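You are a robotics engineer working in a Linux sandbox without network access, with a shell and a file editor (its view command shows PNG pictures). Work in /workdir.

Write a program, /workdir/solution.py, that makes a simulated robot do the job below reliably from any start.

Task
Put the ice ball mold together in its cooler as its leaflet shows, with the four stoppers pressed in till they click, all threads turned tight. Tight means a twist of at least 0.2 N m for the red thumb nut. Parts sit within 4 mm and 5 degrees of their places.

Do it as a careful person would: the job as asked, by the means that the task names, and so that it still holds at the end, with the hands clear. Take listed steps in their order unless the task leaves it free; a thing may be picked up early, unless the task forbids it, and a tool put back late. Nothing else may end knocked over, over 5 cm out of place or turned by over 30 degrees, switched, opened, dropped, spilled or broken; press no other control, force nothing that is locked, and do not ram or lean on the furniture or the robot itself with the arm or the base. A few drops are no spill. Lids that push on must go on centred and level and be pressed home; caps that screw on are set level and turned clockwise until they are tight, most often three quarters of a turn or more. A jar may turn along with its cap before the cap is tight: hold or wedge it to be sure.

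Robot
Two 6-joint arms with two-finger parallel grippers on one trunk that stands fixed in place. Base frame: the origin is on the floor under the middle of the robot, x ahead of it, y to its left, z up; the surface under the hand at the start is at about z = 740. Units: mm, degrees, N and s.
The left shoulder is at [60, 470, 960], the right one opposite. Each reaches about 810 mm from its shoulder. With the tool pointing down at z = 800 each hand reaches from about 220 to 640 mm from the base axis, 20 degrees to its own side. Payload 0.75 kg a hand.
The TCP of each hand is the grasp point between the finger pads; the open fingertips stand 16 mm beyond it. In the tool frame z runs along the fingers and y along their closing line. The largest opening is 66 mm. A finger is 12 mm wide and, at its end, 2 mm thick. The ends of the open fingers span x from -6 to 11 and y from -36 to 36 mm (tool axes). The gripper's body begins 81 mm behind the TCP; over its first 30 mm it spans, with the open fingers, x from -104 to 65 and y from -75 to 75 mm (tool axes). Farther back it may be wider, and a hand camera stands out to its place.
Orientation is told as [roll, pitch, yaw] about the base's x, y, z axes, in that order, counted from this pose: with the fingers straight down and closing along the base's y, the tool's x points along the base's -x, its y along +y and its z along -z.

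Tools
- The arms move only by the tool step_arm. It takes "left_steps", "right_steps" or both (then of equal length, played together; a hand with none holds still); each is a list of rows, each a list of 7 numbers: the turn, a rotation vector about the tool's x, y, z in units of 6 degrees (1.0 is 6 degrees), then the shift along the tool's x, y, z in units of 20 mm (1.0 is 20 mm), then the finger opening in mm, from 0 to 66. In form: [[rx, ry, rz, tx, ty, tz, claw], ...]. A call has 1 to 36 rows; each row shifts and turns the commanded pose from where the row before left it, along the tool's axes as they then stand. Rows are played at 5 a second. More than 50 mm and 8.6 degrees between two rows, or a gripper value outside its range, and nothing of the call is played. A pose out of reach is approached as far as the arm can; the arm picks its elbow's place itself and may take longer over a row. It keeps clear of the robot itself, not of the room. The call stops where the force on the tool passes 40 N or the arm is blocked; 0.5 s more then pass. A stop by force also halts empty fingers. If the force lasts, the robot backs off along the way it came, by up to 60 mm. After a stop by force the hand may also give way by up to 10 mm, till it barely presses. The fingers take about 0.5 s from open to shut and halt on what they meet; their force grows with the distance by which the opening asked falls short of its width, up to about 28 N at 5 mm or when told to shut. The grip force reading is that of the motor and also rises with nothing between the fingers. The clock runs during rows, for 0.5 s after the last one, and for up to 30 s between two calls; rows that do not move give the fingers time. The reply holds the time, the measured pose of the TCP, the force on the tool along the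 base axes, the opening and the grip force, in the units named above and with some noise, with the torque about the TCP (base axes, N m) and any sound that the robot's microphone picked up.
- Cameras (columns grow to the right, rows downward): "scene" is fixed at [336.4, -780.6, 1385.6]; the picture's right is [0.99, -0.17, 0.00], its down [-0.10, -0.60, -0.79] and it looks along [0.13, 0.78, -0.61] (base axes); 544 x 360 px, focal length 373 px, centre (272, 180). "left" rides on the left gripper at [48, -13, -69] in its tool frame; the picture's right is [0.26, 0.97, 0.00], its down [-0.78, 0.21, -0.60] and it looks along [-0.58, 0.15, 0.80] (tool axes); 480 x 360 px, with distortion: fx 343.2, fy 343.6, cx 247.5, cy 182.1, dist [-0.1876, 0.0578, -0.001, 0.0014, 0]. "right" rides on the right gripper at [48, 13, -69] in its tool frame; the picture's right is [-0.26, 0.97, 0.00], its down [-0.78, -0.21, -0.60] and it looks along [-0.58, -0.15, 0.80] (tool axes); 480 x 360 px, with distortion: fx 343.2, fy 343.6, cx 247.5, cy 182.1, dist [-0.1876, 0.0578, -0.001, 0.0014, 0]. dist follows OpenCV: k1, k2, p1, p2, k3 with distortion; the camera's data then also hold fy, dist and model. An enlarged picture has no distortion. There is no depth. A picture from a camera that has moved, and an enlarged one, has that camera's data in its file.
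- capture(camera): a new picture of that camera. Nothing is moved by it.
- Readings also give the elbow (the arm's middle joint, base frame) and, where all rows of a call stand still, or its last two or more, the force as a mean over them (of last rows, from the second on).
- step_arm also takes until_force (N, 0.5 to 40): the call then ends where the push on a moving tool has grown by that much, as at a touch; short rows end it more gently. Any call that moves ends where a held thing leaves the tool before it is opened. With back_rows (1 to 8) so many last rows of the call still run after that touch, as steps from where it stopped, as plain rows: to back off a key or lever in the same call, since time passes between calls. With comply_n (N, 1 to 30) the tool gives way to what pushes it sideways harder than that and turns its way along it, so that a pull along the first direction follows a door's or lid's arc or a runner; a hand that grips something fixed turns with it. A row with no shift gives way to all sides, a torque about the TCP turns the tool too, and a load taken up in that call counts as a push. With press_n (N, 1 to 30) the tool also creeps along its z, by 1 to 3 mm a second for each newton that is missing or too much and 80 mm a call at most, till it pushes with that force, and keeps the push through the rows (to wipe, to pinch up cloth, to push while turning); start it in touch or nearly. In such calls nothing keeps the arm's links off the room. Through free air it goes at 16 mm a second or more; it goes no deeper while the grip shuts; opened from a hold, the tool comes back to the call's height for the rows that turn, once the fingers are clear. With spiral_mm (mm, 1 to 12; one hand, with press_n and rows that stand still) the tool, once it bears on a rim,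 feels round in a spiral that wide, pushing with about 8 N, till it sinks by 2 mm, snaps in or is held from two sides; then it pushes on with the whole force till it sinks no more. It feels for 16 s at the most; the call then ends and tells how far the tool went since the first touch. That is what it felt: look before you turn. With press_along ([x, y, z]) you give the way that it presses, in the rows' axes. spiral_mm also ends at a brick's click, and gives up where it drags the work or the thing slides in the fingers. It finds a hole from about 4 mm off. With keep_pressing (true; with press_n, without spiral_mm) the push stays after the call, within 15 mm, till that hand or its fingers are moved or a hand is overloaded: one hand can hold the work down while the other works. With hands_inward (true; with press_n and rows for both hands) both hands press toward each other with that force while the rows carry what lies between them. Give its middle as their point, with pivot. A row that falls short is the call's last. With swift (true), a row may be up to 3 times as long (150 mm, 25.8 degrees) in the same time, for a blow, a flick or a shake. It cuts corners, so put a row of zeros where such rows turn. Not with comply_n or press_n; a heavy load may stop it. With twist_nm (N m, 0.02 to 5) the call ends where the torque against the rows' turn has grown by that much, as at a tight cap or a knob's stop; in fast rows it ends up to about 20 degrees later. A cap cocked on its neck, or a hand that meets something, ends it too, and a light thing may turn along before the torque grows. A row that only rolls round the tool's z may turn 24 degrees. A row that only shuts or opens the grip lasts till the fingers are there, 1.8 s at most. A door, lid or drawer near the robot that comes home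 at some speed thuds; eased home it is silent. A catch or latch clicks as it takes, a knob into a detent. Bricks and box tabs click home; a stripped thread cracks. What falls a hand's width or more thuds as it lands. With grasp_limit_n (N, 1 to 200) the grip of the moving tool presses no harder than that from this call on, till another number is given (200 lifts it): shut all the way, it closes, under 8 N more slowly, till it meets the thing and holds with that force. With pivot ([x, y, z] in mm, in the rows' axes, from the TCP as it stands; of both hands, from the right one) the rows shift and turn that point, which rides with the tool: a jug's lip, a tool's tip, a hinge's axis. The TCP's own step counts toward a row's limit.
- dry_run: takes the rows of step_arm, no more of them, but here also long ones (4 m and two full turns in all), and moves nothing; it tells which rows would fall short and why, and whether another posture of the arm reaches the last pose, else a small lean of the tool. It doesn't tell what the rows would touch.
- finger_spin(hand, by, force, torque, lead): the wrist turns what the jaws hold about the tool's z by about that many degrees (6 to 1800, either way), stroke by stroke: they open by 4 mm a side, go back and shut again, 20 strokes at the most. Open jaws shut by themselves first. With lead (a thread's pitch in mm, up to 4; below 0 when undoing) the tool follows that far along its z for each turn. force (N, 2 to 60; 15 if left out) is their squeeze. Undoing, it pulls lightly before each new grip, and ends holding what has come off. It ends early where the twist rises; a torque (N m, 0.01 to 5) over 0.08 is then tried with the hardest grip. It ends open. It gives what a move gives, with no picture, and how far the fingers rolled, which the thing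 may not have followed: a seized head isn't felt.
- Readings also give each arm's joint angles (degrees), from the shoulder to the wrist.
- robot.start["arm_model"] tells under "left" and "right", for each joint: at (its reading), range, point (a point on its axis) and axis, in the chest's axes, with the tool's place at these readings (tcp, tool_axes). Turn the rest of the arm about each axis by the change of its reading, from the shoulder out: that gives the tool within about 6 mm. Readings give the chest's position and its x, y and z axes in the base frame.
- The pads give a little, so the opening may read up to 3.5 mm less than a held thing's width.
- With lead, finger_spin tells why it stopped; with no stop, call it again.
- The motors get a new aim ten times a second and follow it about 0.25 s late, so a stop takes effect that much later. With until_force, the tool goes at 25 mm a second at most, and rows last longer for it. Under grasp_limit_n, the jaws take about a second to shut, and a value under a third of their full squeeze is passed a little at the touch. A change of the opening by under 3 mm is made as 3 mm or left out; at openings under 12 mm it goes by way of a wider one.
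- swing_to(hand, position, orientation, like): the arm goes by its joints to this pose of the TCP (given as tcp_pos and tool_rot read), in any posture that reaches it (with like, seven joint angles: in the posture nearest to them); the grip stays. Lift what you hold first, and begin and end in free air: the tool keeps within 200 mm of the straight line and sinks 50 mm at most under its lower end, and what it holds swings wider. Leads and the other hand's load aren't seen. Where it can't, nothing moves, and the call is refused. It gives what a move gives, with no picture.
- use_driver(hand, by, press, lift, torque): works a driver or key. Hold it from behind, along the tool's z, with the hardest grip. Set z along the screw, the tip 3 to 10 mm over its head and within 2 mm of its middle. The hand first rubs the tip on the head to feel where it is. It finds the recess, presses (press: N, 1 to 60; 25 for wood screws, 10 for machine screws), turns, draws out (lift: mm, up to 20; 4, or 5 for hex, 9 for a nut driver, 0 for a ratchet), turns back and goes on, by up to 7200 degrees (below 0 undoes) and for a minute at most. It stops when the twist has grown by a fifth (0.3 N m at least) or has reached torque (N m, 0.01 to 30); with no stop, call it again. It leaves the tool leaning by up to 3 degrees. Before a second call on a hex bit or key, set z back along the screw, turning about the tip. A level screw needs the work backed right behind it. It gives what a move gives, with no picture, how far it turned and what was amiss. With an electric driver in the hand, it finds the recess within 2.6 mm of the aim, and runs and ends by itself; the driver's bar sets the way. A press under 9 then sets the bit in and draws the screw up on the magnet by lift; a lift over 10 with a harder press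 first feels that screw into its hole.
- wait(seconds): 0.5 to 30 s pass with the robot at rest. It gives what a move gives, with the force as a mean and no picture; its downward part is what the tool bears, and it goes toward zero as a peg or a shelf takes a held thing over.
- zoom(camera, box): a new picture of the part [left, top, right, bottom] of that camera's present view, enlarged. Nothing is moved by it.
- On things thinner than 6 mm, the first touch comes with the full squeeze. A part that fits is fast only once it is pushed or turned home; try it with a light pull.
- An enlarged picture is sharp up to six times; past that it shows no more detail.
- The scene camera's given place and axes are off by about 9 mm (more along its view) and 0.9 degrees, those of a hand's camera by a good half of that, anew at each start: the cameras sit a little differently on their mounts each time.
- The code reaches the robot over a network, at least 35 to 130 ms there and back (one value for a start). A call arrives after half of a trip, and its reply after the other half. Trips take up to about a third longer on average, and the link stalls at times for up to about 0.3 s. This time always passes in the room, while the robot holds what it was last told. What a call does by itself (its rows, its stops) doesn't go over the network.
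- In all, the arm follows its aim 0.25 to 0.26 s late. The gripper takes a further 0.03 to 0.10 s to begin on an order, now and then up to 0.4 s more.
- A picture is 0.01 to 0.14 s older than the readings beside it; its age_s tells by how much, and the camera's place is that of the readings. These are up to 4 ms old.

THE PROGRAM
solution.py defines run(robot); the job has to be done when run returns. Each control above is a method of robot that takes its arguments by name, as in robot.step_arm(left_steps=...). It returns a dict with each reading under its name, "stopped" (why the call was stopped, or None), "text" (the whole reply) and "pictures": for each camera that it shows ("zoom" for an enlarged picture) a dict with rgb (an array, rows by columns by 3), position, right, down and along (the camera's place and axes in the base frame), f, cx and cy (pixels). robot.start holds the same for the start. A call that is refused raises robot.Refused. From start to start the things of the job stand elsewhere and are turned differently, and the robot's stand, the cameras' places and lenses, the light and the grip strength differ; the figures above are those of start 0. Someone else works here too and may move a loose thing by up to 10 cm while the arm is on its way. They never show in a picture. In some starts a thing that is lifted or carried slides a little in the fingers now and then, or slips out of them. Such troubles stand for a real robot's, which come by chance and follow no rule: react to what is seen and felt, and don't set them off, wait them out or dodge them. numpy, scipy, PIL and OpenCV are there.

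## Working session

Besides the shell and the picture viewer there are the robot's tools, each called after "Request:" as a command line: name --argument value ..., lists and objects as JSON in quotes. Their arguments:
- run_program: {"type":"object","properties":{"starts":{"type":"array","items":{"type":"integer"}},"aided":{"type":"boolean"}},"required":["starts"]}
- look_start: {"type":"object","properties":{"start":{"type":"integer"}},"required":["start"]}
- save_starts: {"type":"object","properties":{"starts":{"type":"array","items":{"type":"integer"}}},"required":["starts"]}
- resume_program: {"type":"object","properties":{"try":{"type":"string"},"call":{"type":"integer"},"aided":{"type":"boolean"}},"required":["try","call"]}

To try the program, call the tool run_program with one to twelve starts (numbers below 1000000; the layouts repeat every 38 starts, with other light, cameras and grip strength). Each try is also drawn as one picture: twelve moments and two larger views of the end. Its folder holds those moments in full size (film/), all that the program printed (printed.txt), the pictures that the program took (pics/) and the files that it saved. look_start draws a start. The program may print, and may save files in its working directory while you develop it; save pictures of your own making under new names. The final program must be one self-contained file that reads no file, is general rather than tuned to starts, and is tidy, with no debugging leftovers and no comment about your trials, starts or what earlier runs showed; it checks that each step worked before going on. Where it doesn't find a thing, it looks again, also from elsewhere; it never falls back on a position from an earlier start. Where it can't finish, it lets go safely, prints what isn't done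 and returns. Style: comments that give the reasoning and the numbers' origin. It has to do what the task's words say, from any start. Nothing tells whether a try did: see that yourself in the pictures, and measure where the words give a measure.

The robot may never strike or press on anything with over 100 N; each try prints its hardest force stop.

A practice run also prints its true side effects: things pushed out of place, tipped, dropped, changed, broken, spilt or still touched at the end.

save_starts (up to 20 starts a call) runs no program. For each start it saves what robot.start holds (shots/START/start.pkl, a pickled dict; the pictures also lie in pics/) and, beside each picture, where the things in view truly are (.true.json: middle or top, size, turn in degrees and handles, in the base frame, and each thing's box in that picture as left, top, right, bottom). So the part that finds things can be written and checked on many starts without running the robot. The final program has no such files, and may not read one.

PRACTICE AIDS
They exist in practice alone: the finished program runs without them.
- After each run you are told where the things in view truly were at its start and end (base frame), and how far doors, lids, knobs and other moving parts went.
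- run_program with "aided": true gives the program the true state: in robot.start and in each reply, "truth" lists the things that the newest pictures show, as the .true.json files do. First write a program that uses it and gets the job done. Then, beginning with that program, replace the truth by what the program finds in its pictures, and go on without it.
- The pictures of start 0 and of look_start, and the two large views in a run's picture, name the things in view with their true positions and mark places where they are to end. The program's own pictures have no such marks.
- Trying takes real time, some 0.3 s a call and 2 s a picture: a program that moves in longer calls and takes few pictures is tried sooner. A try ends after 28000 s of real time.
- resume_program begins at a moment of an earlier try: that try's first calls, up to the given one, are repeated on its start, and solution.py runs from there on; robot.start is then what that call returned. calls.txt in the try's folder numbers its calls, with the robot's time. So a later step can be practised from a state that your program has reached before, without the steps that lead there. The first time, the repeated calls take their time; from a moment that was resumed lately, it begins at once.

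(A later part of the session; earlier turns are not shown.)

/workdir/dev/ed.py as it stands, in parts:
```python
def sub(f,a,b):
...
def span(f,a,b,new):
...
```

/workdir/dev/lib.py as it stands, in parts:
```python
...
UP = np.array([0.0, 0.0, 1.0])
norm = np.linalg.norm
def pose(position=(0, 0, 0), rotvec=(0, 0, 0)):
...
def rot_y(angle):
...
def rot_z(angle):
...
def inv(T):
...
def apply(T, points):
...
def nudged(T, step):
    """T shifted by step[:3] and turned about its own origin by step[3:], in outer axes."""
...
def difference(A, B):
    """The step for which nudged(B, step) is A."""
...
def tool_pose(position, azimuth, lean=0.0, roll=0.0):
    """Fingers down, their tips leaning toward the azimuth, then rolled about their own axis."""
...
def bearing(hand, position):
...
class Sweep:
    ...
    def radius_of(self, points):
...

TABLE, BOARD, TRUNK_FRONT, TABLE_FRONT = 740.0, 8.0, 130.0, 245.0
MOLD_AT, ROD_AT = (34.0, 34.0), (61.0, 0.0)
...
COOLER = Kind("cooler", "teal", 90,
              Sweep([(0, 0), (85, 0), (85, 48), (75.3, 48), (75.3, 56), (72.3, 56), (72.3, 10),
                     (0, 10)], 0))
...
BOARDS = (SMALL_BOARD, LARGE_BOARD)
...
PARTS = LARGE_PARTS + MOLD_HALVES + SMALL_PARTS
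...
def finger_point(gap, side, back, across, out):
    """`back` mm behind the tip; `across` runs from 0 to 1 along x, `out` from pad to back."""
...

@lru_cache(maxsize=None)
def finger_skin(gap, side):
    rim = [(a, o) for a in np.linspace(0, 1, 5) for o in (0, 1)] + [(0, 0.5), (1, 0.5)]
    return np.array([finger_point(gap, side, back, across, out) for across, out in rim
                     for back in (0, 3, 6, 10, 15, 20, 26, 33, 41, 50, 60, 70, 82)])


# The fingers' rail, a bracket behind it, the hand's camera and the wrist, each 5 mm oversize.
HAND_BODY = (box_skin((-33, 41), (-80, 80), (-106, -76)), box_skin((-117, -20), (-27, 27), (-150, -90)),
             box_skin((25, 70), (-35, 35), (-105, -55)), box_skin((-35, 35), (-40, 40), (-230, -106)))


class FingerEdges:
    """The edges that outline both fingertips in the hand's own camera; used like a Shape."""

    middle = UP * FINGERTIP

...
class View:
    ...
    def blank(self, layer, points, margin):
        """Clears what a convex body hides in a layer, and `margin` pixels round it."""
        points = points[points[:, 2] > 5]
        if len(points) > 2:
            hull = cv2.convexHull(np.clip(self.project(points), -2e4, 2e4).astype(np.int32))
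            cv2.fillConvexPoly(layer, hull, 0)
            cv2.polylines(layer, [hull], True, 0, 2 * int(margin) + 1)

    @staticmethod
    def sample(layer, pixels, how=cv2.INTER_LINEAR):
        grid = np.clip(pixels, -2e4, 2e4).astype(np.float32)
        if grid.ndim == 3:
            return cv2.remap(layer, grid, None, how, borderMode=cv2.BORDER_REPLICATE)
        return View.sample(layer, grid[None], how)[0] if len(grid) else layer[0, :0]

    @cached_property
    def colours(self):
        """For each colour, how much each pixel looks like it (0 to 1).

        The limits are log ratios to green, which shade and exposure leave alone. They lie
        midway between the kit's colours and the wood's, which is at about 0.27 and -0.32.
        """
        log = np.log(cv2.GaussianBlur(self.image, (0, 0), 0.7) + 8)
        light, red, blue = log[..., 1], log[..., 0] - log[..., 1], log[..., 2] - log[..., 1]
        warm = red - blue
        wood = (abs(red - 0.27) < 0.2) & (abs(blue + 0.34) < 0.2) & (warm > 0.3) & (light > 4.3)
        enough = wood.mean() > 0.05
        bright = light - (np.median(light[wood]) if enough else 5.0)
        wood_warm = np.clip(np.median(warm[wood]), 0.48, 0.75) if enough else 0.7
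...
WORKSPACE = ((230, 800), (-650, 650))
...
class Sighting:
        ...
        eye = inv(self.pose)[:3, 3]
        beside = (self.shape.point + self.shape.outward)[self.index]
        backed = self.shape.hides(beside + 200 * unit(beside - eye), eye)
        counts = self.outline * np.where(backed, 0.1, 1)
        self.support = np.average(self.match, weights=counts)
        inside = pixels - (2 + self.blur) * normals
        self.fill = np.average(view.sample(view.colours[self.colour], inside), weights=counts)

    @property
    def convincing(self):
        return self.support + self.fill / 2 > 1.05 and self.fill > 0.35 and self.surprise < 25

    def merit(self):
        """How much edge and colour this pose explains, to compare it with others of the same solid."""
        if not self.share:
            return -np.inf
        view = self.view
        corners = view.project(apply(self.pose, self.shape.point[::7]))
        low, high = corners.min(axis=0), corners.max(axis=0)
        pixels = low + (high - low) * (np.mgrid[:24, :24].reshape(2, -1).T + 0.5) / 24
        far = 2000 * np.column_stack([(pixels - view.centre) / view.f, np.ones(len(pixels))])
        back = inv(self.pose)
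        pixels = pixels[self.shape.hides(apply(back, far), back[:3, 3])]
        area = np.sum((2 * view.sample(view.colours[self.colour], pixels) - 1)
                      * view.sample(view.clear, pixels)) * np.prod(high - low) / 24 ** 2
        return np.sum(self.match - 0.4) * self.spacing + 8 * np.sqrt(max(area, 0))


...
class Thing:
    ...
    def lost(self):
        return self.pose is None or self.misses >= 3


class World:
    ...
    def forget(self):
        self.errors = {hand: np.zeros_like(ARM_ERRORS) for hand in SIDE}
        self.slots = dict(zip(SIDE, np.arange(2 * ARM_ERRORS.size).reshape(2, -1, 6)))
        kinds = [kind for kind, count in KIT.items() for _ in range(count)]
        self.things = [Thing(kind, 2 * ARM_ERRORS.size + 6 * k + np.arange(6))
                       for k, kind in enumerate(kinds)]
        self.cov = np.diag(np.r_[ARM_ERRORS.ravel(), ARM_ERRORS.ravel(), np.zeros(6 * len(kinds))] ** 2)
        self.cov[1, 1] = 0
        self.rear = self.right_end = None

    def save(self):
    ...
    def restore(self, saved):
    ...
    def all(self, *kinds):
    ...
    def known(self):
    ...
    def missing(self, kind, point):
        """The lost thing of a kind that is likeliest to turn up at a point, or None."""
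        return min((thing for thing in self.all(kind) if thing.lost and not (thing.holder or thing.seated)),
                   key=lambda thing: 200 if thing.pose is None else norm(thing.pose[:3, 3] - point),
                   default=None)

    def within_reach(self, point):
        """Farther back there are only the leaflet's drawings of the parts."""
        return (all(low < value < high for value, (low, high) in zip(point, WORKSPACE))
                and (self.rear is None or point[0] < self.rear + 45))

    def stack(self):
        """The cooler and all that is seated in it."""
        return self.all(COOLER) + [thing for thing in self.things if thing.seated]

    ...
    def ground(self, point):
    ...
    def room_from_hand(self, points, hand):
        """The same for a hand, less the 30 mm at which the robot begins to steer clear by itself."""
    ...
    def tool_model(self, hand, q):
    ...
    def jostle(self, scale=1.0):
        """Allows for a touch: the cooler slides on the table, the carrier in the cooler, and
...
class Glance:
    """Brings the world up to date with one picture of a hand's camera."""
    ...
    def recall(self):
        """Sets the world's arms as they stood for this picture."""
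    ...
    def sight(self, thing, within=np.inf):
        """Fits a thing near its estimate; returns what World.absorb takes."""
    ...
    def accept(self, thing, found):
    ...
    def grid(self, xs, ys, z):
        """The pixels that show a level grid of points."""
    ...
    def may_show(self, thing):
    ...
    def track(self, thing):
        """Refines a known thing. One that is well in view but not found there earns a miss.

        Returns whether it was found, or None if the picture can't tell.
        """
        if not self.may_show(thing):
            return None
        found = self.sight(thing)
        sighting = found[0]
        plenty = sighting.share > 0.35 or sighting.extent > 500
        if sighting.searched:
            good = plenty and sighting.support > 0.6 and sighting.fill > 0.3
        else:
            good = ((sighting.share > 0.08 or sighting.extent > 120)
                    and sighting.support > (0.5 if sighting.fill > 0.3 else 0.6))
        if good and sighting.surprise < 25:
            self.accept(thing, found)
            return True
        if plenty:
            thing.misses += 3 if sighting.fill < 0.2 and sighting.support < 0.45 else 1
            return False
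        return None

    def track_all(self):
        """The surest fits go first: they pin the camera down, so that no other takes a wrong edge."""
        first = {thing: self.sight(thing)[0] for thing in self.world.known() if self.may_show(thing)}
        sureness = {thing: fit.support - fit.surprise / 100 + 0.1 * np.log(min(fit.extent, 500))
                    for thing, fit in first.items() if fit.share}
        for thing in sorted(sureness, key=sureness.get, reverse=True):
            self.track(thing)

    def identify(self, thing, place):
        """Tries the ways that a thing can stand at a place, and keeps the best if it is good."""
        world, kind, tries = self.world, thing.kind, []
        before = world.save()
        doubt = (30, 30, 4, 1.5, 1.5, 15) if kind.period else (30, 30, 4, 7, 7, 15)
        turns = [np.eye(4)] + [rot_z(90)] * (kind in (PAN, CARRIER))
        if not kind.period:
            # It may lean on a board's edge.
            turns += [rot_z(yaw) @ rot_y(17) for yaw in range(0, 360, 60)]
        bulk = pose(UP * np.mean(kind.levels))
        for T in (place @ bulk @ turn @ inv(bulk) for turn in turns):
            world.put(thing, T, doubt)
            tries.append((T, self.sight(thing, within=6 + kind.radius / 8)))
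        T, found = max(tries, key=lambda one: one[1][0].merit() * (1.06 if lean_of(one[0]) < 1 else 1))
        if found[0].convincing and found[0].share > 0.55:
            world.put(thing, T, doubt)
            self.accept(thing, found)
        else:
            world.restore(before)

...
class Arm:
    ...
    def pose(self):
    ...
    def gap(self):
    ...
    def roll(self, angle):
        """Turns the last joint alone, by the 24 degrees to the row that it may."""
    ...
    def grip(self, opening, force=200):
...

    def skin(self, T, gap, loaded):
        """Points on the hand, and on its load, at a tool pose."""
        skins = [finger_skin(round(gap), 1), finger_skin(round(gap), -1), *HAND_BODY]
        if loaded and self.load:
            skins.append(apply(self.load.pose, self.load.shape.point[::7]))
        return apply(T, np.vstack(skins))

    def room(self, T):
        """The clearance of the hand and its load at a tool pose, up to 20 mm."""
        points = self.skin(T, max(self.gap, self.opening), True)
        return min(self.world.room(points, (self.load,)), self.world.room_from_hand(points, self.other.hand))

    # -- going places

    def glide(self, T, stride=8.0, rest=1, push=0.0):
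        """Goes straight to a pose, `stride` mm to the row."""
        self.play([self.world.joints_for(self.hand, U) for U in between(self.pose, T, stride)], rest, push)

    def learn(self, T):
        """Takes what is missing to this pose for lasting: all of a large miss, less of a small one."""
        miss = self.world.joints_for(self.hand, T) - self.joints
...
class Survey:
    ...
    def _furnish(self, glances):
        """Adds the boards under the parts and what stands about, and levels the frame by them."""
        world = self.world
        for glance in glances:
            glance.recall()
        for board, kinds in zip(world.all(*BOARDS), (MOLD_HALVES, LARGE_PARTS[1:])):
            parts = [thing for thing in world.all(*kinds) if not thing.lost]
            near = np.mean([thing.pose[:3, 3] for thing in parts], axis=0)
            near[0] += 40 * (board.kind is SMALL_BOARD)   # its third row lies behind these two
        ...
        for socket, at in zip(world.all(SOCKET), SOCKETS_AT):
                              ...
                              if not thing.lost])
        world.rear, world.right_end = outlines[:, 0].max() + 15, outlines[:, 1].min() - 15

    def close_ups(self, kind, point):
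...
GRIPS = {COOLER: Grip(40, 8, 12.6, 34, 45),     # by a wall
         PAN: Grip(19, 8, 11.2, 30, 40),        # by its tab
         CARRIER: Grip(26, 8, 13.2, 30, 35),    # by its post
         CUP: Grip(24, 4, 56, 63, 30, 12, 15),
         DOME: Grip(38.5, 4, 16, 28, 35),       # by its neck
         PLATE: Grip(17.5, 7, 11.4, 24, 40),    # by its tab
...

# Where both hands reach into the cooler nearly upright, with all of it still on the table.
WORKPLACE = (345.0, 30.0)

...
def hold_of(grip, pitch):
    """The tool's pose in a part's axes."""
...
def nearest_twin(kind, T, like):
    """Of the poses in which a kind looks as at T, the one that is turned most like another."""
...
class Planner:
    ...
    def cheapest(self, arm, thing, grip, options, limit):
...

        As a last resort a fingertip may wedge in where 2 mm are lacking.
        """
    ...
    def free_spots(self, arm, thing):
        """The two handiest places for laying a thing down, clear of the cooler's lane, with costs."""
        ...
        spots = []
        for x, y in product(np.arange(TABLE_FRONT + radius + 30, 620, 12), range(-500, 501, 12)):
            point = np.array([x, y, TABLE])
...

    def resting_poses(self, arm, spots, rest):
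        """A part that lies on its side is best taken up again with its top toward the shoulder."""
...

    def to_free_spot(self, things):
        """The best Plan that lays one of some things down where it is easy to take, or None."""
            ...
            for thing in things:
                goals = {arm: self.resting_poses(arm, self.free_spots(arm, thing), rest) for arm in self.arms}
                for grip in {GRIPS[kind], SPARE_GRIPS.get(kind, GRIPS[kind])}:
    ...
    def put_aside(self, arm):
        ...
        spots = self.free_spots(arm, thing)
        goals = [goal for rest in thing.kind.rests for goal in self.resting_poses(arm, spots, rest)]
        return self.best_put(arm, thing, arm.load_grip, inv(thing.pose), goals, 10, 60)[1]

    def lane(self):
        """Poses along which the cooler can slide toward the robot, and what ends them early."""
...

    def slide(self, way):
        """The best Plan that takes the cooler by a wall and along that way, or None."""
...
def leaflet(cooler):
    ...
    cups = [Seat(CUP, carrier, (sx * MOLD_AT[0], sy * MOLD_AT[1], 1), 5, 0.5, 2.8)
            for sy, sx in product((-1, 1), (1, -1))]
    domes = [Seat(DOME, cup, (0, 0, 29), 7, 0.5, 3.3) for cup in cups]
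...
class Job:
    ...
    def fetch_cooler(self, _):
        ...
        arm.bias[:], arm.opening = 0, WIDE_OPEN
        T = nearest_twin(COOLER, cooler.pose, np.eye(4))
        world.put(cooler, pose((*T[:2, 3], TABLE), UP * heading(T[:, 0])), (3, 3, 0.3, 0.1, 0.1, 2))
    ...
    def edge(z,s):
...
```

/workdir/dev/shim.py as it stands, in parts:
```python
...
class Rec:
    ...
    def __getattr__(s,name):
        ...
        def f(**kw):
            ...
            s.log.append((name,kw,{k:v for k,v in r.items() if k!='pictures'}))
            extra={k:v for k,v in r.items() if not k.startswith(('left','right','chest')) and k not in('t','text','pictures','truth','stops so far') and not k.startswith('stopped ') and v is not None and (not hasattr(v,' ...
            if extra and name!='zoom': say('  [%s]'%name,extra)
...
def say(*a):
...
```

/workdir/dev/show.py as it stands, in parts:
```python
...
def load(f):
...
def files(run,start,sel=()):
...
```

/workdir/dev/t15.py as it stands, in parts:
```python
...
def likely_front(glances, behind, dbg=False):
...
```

View /workdir/dev/v/a.png

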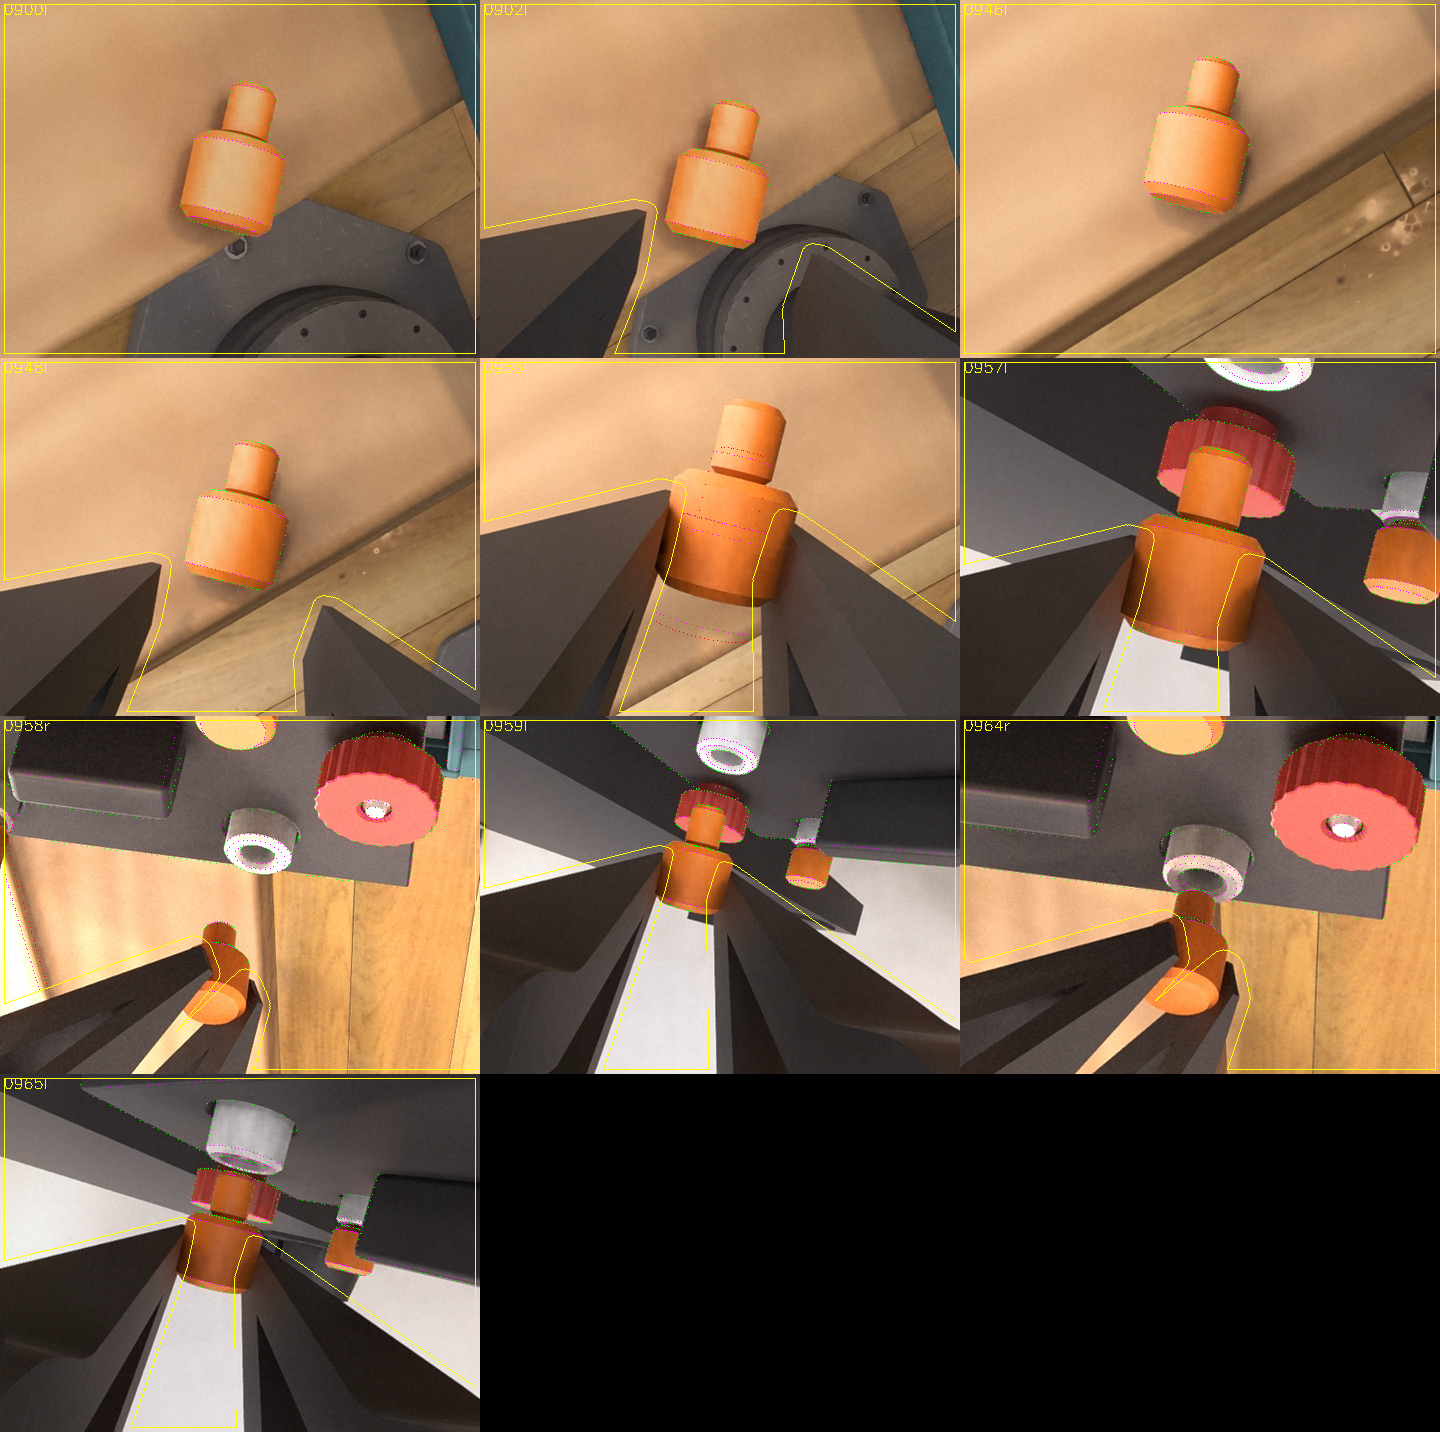

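```bash
cd /workdir/dev; export OMP_NUM_THREADS=1 OPENBLAS_NUM_THREADS=1; cp -r src src_033; cat > e1.py <<'E'
from ed import *
# table's edge
sub('src/35_kinds.py',"TABLE, BOARD, TRUNK_FRONT, TABLE_FRONT = 740.0, 8.0, 130.0, 245.0","TABLE, BOARD, TRUNK_FRONT = 740.0, 8.0, 130.0")
span('src/35_kinds.py','@lru_cache(maxsize=None)\ndef finger_skin',"# The fingers' rail",'''@lru_cache(maxsize=None)
def finger_skin(gap, side, narrowest=None):
    """Points on a finger, or on the space that it sweeps in closing to the narrowest gap.

    They lie closer together than a rod is thick.
    """
    points = []
    for back in (0, 3, 6, *range(10, 81, 5)):
        corners = [finger_point(gap if out or narrowest is None else narrowest, side, back, across, out)
                   for across, out in ((0, 0), (1, 0), (1, 1), (0, 1))]
        for a, b in zip(corners, np.roll(corners, -1, axis=0)):
            points += list(np.linspace(a, b, int(norm(b - a) / min(2.5 + back / 8, 5.5)) + 1, endpoint=False))
    return np.array(points)


''')
sub('src/40_view.py','''@lru_cache(maxsize=None)
def footprint(''','''def likely_front(glances, behind):
    """The x of the table's front edge: the strongest step of colour on which all pictures agree."""
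    xs, ys = np.arange(TRUNK_FRONT + 50, behind, 1.5), np.arange(-400, 400, 4.0)
    total = count = 0.0
    for glance in glances:
        view, pixels = glance.view, glance.grid(xs, ys, TABLE)
        shown = cv2.erode(view.sample(view.clear, pixels), np.ones((5, 3)))[..., None]
        light = np.log(view.sample(view.image, pixels) + 8)
        total, count = total + shown * np.tanh(np.gradient(light, axis=0) / 0.06), count + shown
    return xs[norm(np.mean(total / (count + 1), axis=1), axis=1).argmax()]


@lru_cache(maxsize=None)
def footprint(''')
sub('src/40_view.py','''    @property
    def convincing(self):
''','''    @property
    def ample(self):
        return self.share > 0.35 or self.extent > 500

    @property
    def credible(self):
        """Good enough for a thing that is known to be about there."""
        if self.searched:
            return self.ample and self.support > 0.6 and self.fill > 0.3 and self.surprise < 25
        return ((self.share > 0.08 or self.extent > 120) and self.surprise < 25
                and self.support > (0.5 if self.fill > 0.3 else 0.6))

    @property
    def convincing(self):
        """Good enough for a thing that may as well be elsewhere."""
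''')
sub('src/50_world.py',"return self.pose is None or self.misses >= 3","return self.pose is None or (self.misses >= 3 and not self.seated)")
sub('src/50_world.py',"self.rear = self.right_end = None","self.front = self.rear = self.left_end = self.right_end = None")
sub('src/50_world.py',"if thing.lost and not (thing.holder or thing.seated)),","if thing.lost and not thing.holder),")
span('src/50_world.py','''        """Farther back there are only''','    def stack(','''        """On the table, and not so far back as the leaflet's drawings of the parts."""
        spans = WORKSPACE if self.rear is None else (
            (self.front - 10, self.rear + 45), (self.right_end - 120, self.left_end + 120))
        return all(low < value < high for value, (low, high) in zip(point, spans))

''')
span('src/50_world.py','''        sighting = found[0]
        plenty =''','    def identify(','''        sighting = found[0]
        if sighting.credible:
            self.accept(thing, found)
            return True
        if sighting.ample:
            thing.misses += 3 if sighting.fill < 0.2 and sighting.support < 0.45 else 1
            return False
        return None

    def sightings(self, things):
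        found = {thing: self.sight(thing)[0] for thing in things if self.may_show(thing)}
        return {thing: fit for thing, fit in found.items() if fit.share}

    def track_in_turn(self, fits):
        """The surest fits go first: they pin the camera down, so that no other takes a wrong edge."""
        sureness = {thing: fit.support - fit.surprise / 100 + 0.1 * np.log(min(fit.extent, 500))
                    for thing, fit in fits.items()}
        return [self.track(thing) for thing in sorted(fits, key=sureness.get, reverse=True)]

    def track_all(self):
        fits = self.sightings(self.world.known())
        stack = [fit for thing, fit in fits.items() if thing in self.world.stack()]
        if sum(fit.extent * (-1 if fit.credible else 1) for fit in stack) > 150 and self.follow_stack():
            fits = self.sightings(self.world.known())
        self.track_in_turn(fits)

    def follow_stack(self, shifts=((0, 0, 0),)):
        """Tells whether the cooler has slid with all in it, by about one of some (x, y, yaw)."""
        world = self.world
        stack, before = world.stack(), world.save()

        def explained():
            return sum(fit.extent * (fit.support - 0.4) for fit in self.sightings(stack).values() if fit.credible)

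        best = (1.5 * explained() + 100, before)
        base = best[0]
        for x, y, yaw in shifts:
            move = nudged(stack[0].pose, np.array([x, y, 0, 0, 0, yaw])) @ inv(stack[0].pose)
            for thing in stack:
                thing.pose = move @ thing.pose
            world.jostle(12)
            if any(self.track_in_turn(self.sightings(stack))):
                best = max(best, (explained(), world.save()), key=lambda one: one[0])
            world.restore(before)
            self.recall()
        was = stack[0].pose
        world.restore(best[1])
        self.recall()
        say('   follow', round(base), round(best[0]), difference(stack[0].pose, was))
        return best[1] is not before

''')
sub('src/70_survey.py',"""        world.rear, world.right_end = outlines[:, 0].max() + 15, outlines[:, 1].min() - 15
""","""        (nearest, world.right_end, _), (world.rear, world.left_end, _) = outlines.min(0) - 15, outlines.max(0) + 15
        world.front = likely_front(glances, nearest + 25)
""")
span('src/60_arm.py','    def skin(self','    # -- going places','''    def skin(self, T, gaps, loaded):
        """Points on the hand, and on its load, at a tool pose and with any of some gaps."""
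        skins = [finger_skin(round(max(gaps)), side, round(min(gaps))) for side in (1, -1)] + list(HAND_BODY)
        if loaded and self.load:
            skins.append(apply(self.load.pose, self.load.shape.point[::7]))
        return apply(T, np.vstack(skins))

    def room(self, T):
        """The clearance of the hand and its load at a tool pose, up to 20 mm."""
        points = self.skin(T, [self.gap] if self.load else [self.gap, self.opening], True)
        return min(self.world.room(points, (self.load,)), self.world.room_from_hand(points, self.other.hand))

''')
span('src/80_plan.py','        As a last resort a fingertip','    @staticmethod','''        As a last resort a fingertip may wedge in between two parts where 2 mm are lacking.
        """
        best = (limit, None)
        rated = [(extra + max(arm.strain(poses[0]), arm.strain(poses[-1])), poses, result)
                 for extra, poses, result in options if extra < limit]
        for cost, poses, result in sorted(rated, key=lambda one: one[0]):
            if cost >= best[0]:
                break
            for T in poses:
                skin = arm.skin(T, (grip.opening, grip.width - grip.give), False)
                room, lowest = self.world.room(skin, (thing,)), skin[skin[:, 2].argmin()]
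                if room > 0.5:
                    cost += 4 / room - 0.2
                else:
                    cost += 10 - 4 * room if room > -2 and lowest[2] > self.world.ground(lowest) else np.inf
                if cost >= best[0]:
                    break
            else:
                best = (cost, result)
        return best

''')
sub('src/80_plan.py','''# Where both hands reach into the cooler nearly upright, with all of it still on the table.
WORKPLACE = (345.0, 30.0)''','''# Where both hands reach into the cooler nearly upright, if the table comes that near.
WORKPLACE = np.array([345.0, 20.0])''')
sub('src/80_plan.py',"np.arange(TABLE_FRONT + radius + 30, 620, 12), range(-500, 501, 12)):","np.arange(world.front + radius + 30, world.rear, 12),\n                            np.arange(world.right_end, world.left_end - radius + 30, 12)):")
span('src/80_plan.py','    def resting_poses(','    def to_free_spot(','''    @staticmethod
    def resting_poses(arm, kind, spots, rest):
        """Poses with costs. A part on its side has to lie so that it can be taken slantwise from its top."""
        tilt, height = rest
        if not tilt:
            return [(cost, pose(point)) for cost, point in spots]
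        poses = [(cost, pose(point + UP * height) @ rot_z(way) @ rot_y(tilt))
                 for cost, point in spots for way in range(0, 360, 30)]
        poses = [(cost + 2 * min(arm.strain(T @ hold_of(GRIPS[kind], -60) @ rot_z(flip)) for flip in (0, 180)), T)
                 for cost, T in poses]
        return sorted(poses, key=lambda one: one[0])[:4]

''')
sub('src/80_plan.py',"self.resting_poses(arm, self.free_spots(arm, thing), rest) for arm in self.arms}","self.resting_poses(arm, kind, self.free_spots(arm, thing), rest)\n                         for arm in self.arms}")
sub('src/80_plan.py',"self.resting_poses(arm, spots, rest)]","self.resting_poses(arm, thing.kind, spots, rest)]")
span('src/80_plan.py','    def lane(self):','    def slide(','''    def awkwardness(self, x, y):
        """A cost for working with the cooler's middle at a point, and the rods side by side along y."""
        def strain(arms, aside, height, leans):
            point = (x, y + aside, TABLE + height)
            return min(arm.strain(tool_pose(point, bearing(arm.hand, point), lean))
                       for arm in arms for lean in leans)

        # The right hand carries the hood above the rods, and the left one brings the nuts.
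        # To turn a nut, one of them has to stand upright over it.
        right, left = self.arms
        cost = strain([right], 0, 265, (15, 32))
        for aside in (ROD_AT[0], -ROD_AT[0]):
            cost += strain([left], aside, 170, (0, 25)) + strain(self.arms, aside, 165, (0,))
        too_near_the_edge = max(self.world.front + COOLER.radius + 10 - x, 0)
        return cost + (too_near_the_edge / 12) ** 2 + (norm(WORKPLACE - (x, y)) / 100) ** 2

    def way_between(self, things):
        """The cost of the best place that the cooler can slide to between some things, and the way there."""
        cooler = self.world.all(COOLER)[0]
        points = np.vstack([apply(thing.pose, thing.shape.point[::3]) for thing in things])
        (x0, y0, z), half = cooler.pose[:3, 3], COOLER.radius
        left, spans, best = points[:, 1] > y0, [], (np.inf, 0, y0)
        for x in np.arange(x0, min(self.world.front + half - 25, x0 - 1), -5):
            abreast = abs(points[:, 0] - x) < half + 10
            low = points[abreast & ~left, 1].max(initial=-300) + half
            high = points[abreast & left, 1].min(initial=300) - half
            margin = min(12, (high - low) / 2)
            if margin < 3:
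                break
            spans.append((x, low + margin, high - margin))
            for y in np.linspace(*spans[-1][1:], int((high - low - 2 * margin) / 10) + 1):
                best = min(best, (self.awkwardness(x, y), len(spans), y))
        cost, count, y = best
        square = nearest_twin(COOLER, np.eye(4), cooler.pose)
        return cost, [pose((x, np.clip(y, low, high), z)) @ square for x, low, high in spans[:count]]

    def lane(self):
        """The way for the cooler, and the parts that are worth clearing out of it first."""
        world = self.world
        parts = [thing for thing in world.all(*PARTS[1:]) if not thing.lost]
        cost, way = self.way_between(world.all(*BOARDS) + parts)
        free_cost, free_way = self.way_between(world.all(*BOARDS))
        obstacles = [thing for thing in parts if any(
            COOLER.body.radius_of(apply(inv(T) @ thing.pose, thing.shape.point[::3])).min() < COOLER.radius + 4
            for T in free_way)]
        return way, obstacles if cost > free_cost + 3 else []

''')
sub('src/90_job.py',"for sy, sx in product((-1, 1), (1, -1))]","for sx, sy in product((-1, 1), repeat=2)]")
sub('src/90_job.py',"T = nearest_twin(COOLER, cooler.pose, np.eye(4))","T = nearest_twin(COOLER, cooler.pose, rot_z(90))")
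sub('shim.py',"'truth','stops so far')","'truth','stops so far')")
E
python3 e1.py && sh build.sh xc.py && cat > t18.py <<'E'
# replay all pictures; report when follow_stack triggers
from show import *
import lib
run,st=sys.argv[1:3]
for f in files(run,st,sys.argv[3:])[16 if len(sys.argv)<4 else 0:]:
    w,h,p=load(f); lib.say=lambda *a:print(f[-8:-4],h,*a) if 'follow' in a[0] else None
    Glance(w,h,p).track_all()
E
python3 t18.py 33 13; echo; python3 t18.py 33 28 150-700
```

```text
0562 left    follow 509 509 [0. 0. 0. 0. 0. 0.]
0642 right    follow 481 481 [0. 0. 0. 0. 0. 0.]
0643 left    follow 638 638 [0. 0. 0. 0. 0. 0.]
0688 right    follow 489 489 [0. 0. 0. 0. 0. 0.]
0732 right    follow 441 441 [0. 0. 0. 0. 0. 0.]
0733 left    follow 614 614 [0. 0. 0. 0. 0. 0.]
1080 left    follow 100 100 [0. 0. 0. 0. 0. 0.]

0205 right    follow 100 1081 [-0.12 11.58  0.   -0.   -0.    0.16]
0207 right    follow 100 1238 [-0.18 11.4   0.   -0.   -0.    0.21]
0209 right    follow 535 1308 [ 0.02 11.13  0.01 -0.    0.01  0.21]
0215 right    follow 100 906 [-0.11 11.13  0.   -0.01 -0.    0.19]
0218 right    follow 235 235 [0. 0. 0. 0. 0. 0.]
0219 left    follow 215 1002 [-0.73 11.79 -0.    0.    0.    0.03]
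0220 right    follow 245 245 [0. 0. 0. 0. 0. 0.]
0222 left    follow 220 994 [-0.12 11.98 -0.   -0.    0.    0.06]
0223 right    follow 174 320 [-0.27 11.58  0.    0.   -0.    0.23]
0236 left    follow 264 1039 [-0.14 11.69 -0.   -0.   -0.    0.01]
0237 right    follow 100 100 [0. 0. 0. 0. 0. 0.]
0245 right    follow 100 100 [0. 0. 0. 0. 0. 0.]
0250 right    follow 447 637 [-0.22  8.99 -0.   -0.    0.   -0.02]
0252 right    follow 206 296 [-0.07  8.96  0.   -0.   -0.    0.09]
0253 left    follow 227 1060 [-0.13  9.95 -0.   -0.   -0.   -0.08]
0254 right    follow 234 291 [-0.2   8.84  0.   -0.   -0.   -0.01]
0257 left    follow 228 1029 [-0.13  7.68 -0.   -0.    0.   -0.02]
0258 right    follow 100 100 [0. 0. 0. 0. 0. 0.]
0273 left    follow 223 1007 [-0.04  7.38 -0.   -0.    0.   -0.01]
0274 right    follow 100 100 [0. 0. 0. 0. 0. 0.]
0615 right    follow 100 771 [10.81 -3.19 -0.    0.   -0.   -3.98]
0616 left    follow 100 100 [0. 0. 0. 0. 0. 0.]
0617 left    follow 100 455 [10.5  -3.25  0.    0.   -0.   -4.18]
0626 right    follow 291 291 [0. 0. 0. 0. 0. 0.]
0627 left    follow 408 408 [0. 0. 0. 0. 0. 0.]
0633 right    follow 248 248 [0. 0. 0. 0. 0. 0.]
0634 left    follow 409 409 [0. 0. 0. 0. 0. 0.]
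0639 right    follow 255 255 [0. 0. 0. 0. 0. 0.]
0640 left    follow 412 412 [0. 0. 0. 0. 0. 0.]
0648 right    follow 284 284 [0. 0. 0. 0. 0. 0.]
0649 left    follow 413 413 [0. 0. 0. 0. 0. 0.]
0657 right    follow 274 274 [0. 0. 0. 0. 0. 0.]
0658 left    follow 405 405 [0. 0. 0. 0. 0. 0.]
0667 right    follow 246 246 [0. 0. 0. 0. 0. 0.]
0668 left    follow 411 411 [0. 0. 0. 0. 0. 0.]
0681 left    follow 100 100 [0. 0. 0. 0. 0. 0.]
0682 right    follow 100 100 [0. 0. 0. 0. 0. 0.]
0683 left    follow 100 100 [0. 0. 0. 0. 0. 0.]
0685 right    follow 100 100 [0. 0. 0. 0. 0. 0.]
0686 left    follow 100 100 [0. 0. 0. 0. 0. 0.]
0695 right    follow 100 100 [0. 0. 0. 0. 0. 0.]
0696 left    follow 100 100 [0. 0. 0. 0. 0. 0.]
```

```bash
cd /workdir/dev; export OMP_NUM_THREADS=1 OPENBLAS_NUM_THREADS=1; cat > t19.py <<'E'
from show import *
run,st=int(sys.argv[1]),int(sys.argv[2]); a,b=int(sys.argv[3]),int(sys.argv[4])
fs=files(run,st); ns=np.array([int(f[-8:-4]) for f in fs])
f=open('/workdir/runs/%03d_start%d/moves.pkl'%(run,st),'rb'); cur=None
while 1:
    try: m=pickle.load(f)
    except EOFError: break
    if a<=m['n']<=b and len(m['path'])>6:
        k=max(np.searchsorted(ns,m['n'])-1,0)
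        if cur!=k: w,h,p=load(fs[k]); Glance(w,h,p).track_all(); cur=k
        h=m['hand']; P=np.vstack([m['q0'],m['path']]); print(m['n'],h)
        for q in P[:14]:
            T=w.tool_model(h,q)[0]
            print('   ',T[:3,3],[round(float(w.room(apply(T,s),[t for t in w.things if t.holder])),1) for s in (finger_skin(round(w.gap[h]),1),finger_skin(round(w.gap[h]),-1),*HAND_BODY)])
E
python3 t19.py 33 28 203 204; ./lg 33 28 | awk '$1>=575 && $1<=700'
```

```text
203 left
    [388.54   0.99 820.31] [-1.0, 7.5, 19.8, 19.8, 19.8, 19.8]
    [388.53   0.99 820.31] [-1.0, 7.5, 19.8, 19.8, 19.8, 19.8]
    [388.05   4.88 832.89] [2.4, 14.2, 19.8, 19.8, 19.8, 19.8]
    [387.26   9.14 845.23] [9.9, 13.5, 19.8, 19.8, 19.8, 20.0]
    [386.16  13.74 857.3 ] [19.5, 11.8, 19.8, 20.0, 19.8, 20.0]
    [384.77  18.68 869.1 ] [19.8, 9.2, 19.8, 20.0, 19.8, 20.0]
    [383.08  23.94 880.59] [19.8, 9.1, 20.0, 20.0, 19.8, 20.0]
    [381.1   29.51 891.76] [19.8, 18.7, 20.0, 20.0, 19.8, 20.0]
    [378.84  35.37 902.6 ] [19.8, 19.8, 20.0, 20.0, 20.0, 20.0]
    [376.3   41.51 913.09] [19.8, 19.8, 20.0, 20.0, 20.0, 20.0]
    [373.49  47.92 923.21] [19.8, 19.8, 20.0, 20.0, 20.0, 20.0]
    [370.43  54.58 932.95] [19.8, 19.8, 20.0, 20.0, 20.0, 20.0]
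    [367.1   61.48 942.3 ] [20.0, 19.8, 20.0, 20.0, 20.0, 20.0]
    [363.54  68.59 951.25] [20.0, 20.0, 20.0, 20.0, 20.0, 20.0]
204 right
    [ 269.44 -210.19 1037.06] [20.0, 20.0, 20.0, 20.0, 20.0, 20.0]
    [ 269.43 -210.19 1037.06] [20.0, 20.0, 20.0, 20.0, 20.0, 20.0]
    [ 279.11 -196.79 1038.98] [20.0, 20.0, 20.0, 20.0, 20.0, 20.0]
    [ 288.74 -183.26 1039.46] [20.0, 20.0, 20.0, 20.0, 20.0, 20.0]
    [ 298.26 -169.67 1038.51] [20.0, 20.0, 20.0, 20.0, 20.0, 20.0]
    [ 307.59 -156.11 1036.12] [20.0, 20.0, 20.0, 20.0, 20.0, 20.0]
    [ 316.65 -142.67 1032.3 ] [20.0, 20.0, 20.0, 20.0, 20.0, 20.0]
    [ 325.38 -129.43 1027.08] [20.0, 20.0, 20.0, 20.0, 20.0, 20.0]
    [ 333.7  -116.48 1020.48] [20.0, 20.0, 20.0, 20.0, 20.0, 20.0]
    [ 341.54 -103.91 1012.54] [20.0, 20.0, 20.0, 20.0, 20.0, 20.0]
    [ 348.86  -91.8  1003.3 ] [20.0, 20.0, 20.0, 20.0, 20.0, 20.0]
    [355.58 -80.24 992.83] [20.0, 20.0, 20.0, 20.0, 20.0, 20.0]
    [361.66 -69.32 981.17] [20.0, 20.0, 20.0, 20.0, 20.0, 20.0]
    [367.05 -59.11 968.39] [20.0, 20.0, 20.0, 20.0, 20.0, 20.0]
 591  878    rests False [0.19 5.8  0.39]
 591  878 == checkpoint 591 14 running a thumb nut down
 609  904   [step_arm] {'stopped': 'stopped in row 6 (left hand): the held thing left the tool; the commanded pose is now the measured one', 'stopped in row 6 (left hand)': 'the held thing l
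 609  904 SETBACK the left arm stopped: stopped in row 6 (left hand): the held thing left the tool; the commanded pose is now the measured one
 669  996 == checkpoint 669 15 setting a thumb nut in its place
 669  996 plan thumb nut left 1.9 [575.47 137.77 747.39] 0 lean 15 15 to [282.79  18.08 846.35] False
 677 1008    took thumb nut gap 24.4 [ 1.96 -1.15 -1.7  -0.15 -0.1  -0.05]
```

```bash
cd /workdir/dev; export OMP_NUM_THREADS=1 OPENBLAS_NUM_THREADS=1; awk '$1>=591 && $1<=630' /workdir/runs/033_start28/log.txt | cut -c1-150; python3 t17.py 33 28 591 630; sed -n '592,625p' /workdir/runs/033_start28/calls.txt | tr '\n' ';'; python3 show.py 33 28 592-617 c=3
```

```text
 591  878      left sees True 5 / 12
 591  878    rests False [0.19 5.8  0.39]
 591  878 == checkpoint 591 14 running a thumb nut down
 593  880      right sees True 4 / 13
 594  880      left sees True 5 / 13
 594  880    height thumb nut [0.11 5.88 0.07]
 604  897      right sees True 4 / 13
 605  897      left sees True 5 / 13
 605  897    height thumb nut [0.12 5.09 0.08]
 609  904   [step_arm] {'stopped': 'stopped in row 6 (left hand): the held thing left the tool; the commanded pose is now the measured one', 'stopped 
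 609  904 SETBACK the left arm stopped: stopped in row 6 (left hand): the held thing left the tool; the commanded pose is now the measured one
 615  914     miss dome share 0.33 sup 0.13 fill 0.20 sur 3
 615  914     miss thumb nut share 0.87 sup 0.23 fill 0.33 sur 7
 615  914     miss thumb nut share 0.87 sup 0.23 fill 0.33 sur 7
 615  914     miss dome share 0.33 sup 0.13 fill 0.20 sur 3
 615  914      right sees False 0 / 13
 616  914     miss thumb nut share 1.00 sup 0.21 fill 0.42 sur 7
 616  914     miss thumb nut share 1.00 sup 0.21 fill 0.42 sur 7
 616  914      left sees False 0 / 13
 617  914     miss clamp plate share 0.38 sup 0.24 fill 0.64 sur 14
 617  914     miss dome share 0.38 sup 0.06 fill 0.10 sur 3
 617  914     miss thumb nut share 1.00 sup 0.19 fill 0.46 sur 8
 617  914     miss clamp plate share 0.38 sup 0.24 fill 0.64 sur 14
 617  914     miss thumb nut share 1.00 sup 0.19 fill 0.46 sur 8
 617  914     miss dome share 0.38 sup 0.06 fill 0.10 sur 3
 617  914    height thumb nut [11.22  4.86  0.13]
 626  929     miss dome share 0.34 sup 0.33 fill 0.44 sur 11
 626  929     miss dome share 0.32 sup 0.26 fill 0.41 sur 12
 626  929      right sees True 1 / 13
 627  929      left sees True 1 / 13
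 627  929    height thumb nut [11.2   4.29  0.1 ]
592 l 0.0 [403.38  17.98 905.81] err [-0.6 -1.9  6.6] [ -54.   50.   41.    1.   89. -150.] [19.5, 20.0, 20.0, 20.0, 20.0, 20.0] [-8.2, 12.0, -1.6]
595 l 0.0 [402.4   19.29 872.7 ] err [-1.5 -0.5 -1.5] [ -54.   51.   46.    1.   84. -150.] [7.0, 3.7, 19.5, 20.0, 19.5, 20.0] [2.4, -4.0, 3.2]
596 l 0.0 [402.38  20.29 870.65] err [-1.5  0.5 -3.5] [ -54.   51.   46.    2.   84. -150.] [6.8, 3.8, 19.5, 20.0, 19.5, 20.0] [0.3, -2.6, -4.7]
597 l 0.0 [406.11  17.84 878.04] err [ 2.2 -2.   3.8] [ -53.   51.   45.    2.   84. -150.] [3.0, 7.0, 19.5, 20.0, 19.5, 20.0] [8.3, -12.6, -1.8]
598 l 0.0 [403.29  21.53 871.24] err [-0.6  1.7 -2.9] [ -53.   50.   47.    1.   84. -150.] [5.8, 5.0, 19.5, 20.0, 19.5, 20.0] [5.3, -6.4, -4.0]
599 l 0.0 [403.95  20.49 873.83] err [ 0.1  0.7 -0.3] [ -53.   50.   46.    2.   84. -150.] [4.8, 5.3, 19.5, 20.0, 19.5, 20.0] [-4.7, 7.8, -2.2]
606 l 0.0 [402.65  20.1  871.82] err [-1.6  1.  -1.6] [ -54.   51.   46.    2.   84. -151.] [6.7, 3.8, 19.5, 20.0, 19.5, 20.0] [3.0, -4.7, -0.7]
607 l 0.0 [404.53  18.58 873.81] err [ 0.2 -0.5  0.4] [ -54.   51.   45.    1.   84. -150.] [4.8, 5.2, 19.5, 20.0, 19.5, 20.0] [-2.4, 3.9, -3.0]
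611 l 0.0 [398.89  14.82 898.97] err [ 0.1 -0.3 -7.8] [-54.  51.  41.   1.  89. -33.] [16.2, 19.5, 20.0, 20.0, 19.5, 20.0] [0.3, -1.8, -6.1]
614 l 0.0 [402.45  19.35 890.69] err [-1.9  0.3 -7.2] [ -54.   51.   42.    1.   88. -150.] [10.6, 8.6, 20.0, 20.0, 19.5, 20.0] [-1.9, 1.9, -4.9]
618 l 0.0 [413.67  11.25 873.75] err [-1.  -0.   0.6] [ -53.   55.   37.    2.   88. -150.] [6.2, 4.0, 19.5, 20.0, 19.5, 20.0] [-14.3, 17.3, -1.7]
619 l 0.0 [414.5    9.74 873.55] err [-0.2 -1.6  0.3] [ -53.   56.   36.    2.   88. -150.] [5.5, 4.5, 19.5, 20.0, 19.5, 20.0] [-13.2, 16.7, -1.1]
620 l 0.0 [414.22  11.96 870.25] err [-0.4  0.7 -3. ] [ -53.   56.   37.    1.   88. -150.] [6.0, 4.8, 19.5, 20.0, 19.5, 20.0] [17.2, -23.0, -2.1]
621 l 0.0 [415.    11.29 873.57] err [ 0.4 -0.   0.4] [ -53.   55.   36.    1.   88. -150.] [5.0, 5.2, 19.5, 20.0, 19.5, 20.0] [0.4, -0.4, -6.9]
628 l 0.0 [415.38  11.39 871.47] err [ 0.5 -0.  -1.2] [ -53.   56.   36.    1.   89. -151.] [4.7, 5.7, 19.5, 20.0, 19.5, 20.0] [-12.1, 15.9, -0.8]
592 880.5 s step_arm;593 880.6 s zoom;594 880.9 s zoom;595 883.2 s step_arm;596 884.1 s step_arm;597 884.9 s step_arm;598 885.7 s step_arm;599 886.5 s step_arm;600 888.9 s step_arm;601 892.1 s step_arm;602 893.5 s step_arm;603 896.7 s step_arm;604 896.8 s zoom;605 897.0 s zoom;606 898.2 s step_arm;607 899.0 s step_arm;608 901.4 s step_arm;609 903.5 s step_arm;610 905.0 s step_arm;611 906.6 s step_arm;612 908.1 s step_arm;613 909.1 s swing_to;614 913.9 s step_arm;615 914.0 s zoom;616 914.2 s zoom;617 914.4 s zoom;618 916.4 s step_arm;619 917.2 s step_arm;620 918.2 s step_arm;621 919.0 s step_arm;622 921.4 s step_arm;623 924.7 s step_arm;624 925.9 s step_arm;625 929.1 s step_arm;
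```

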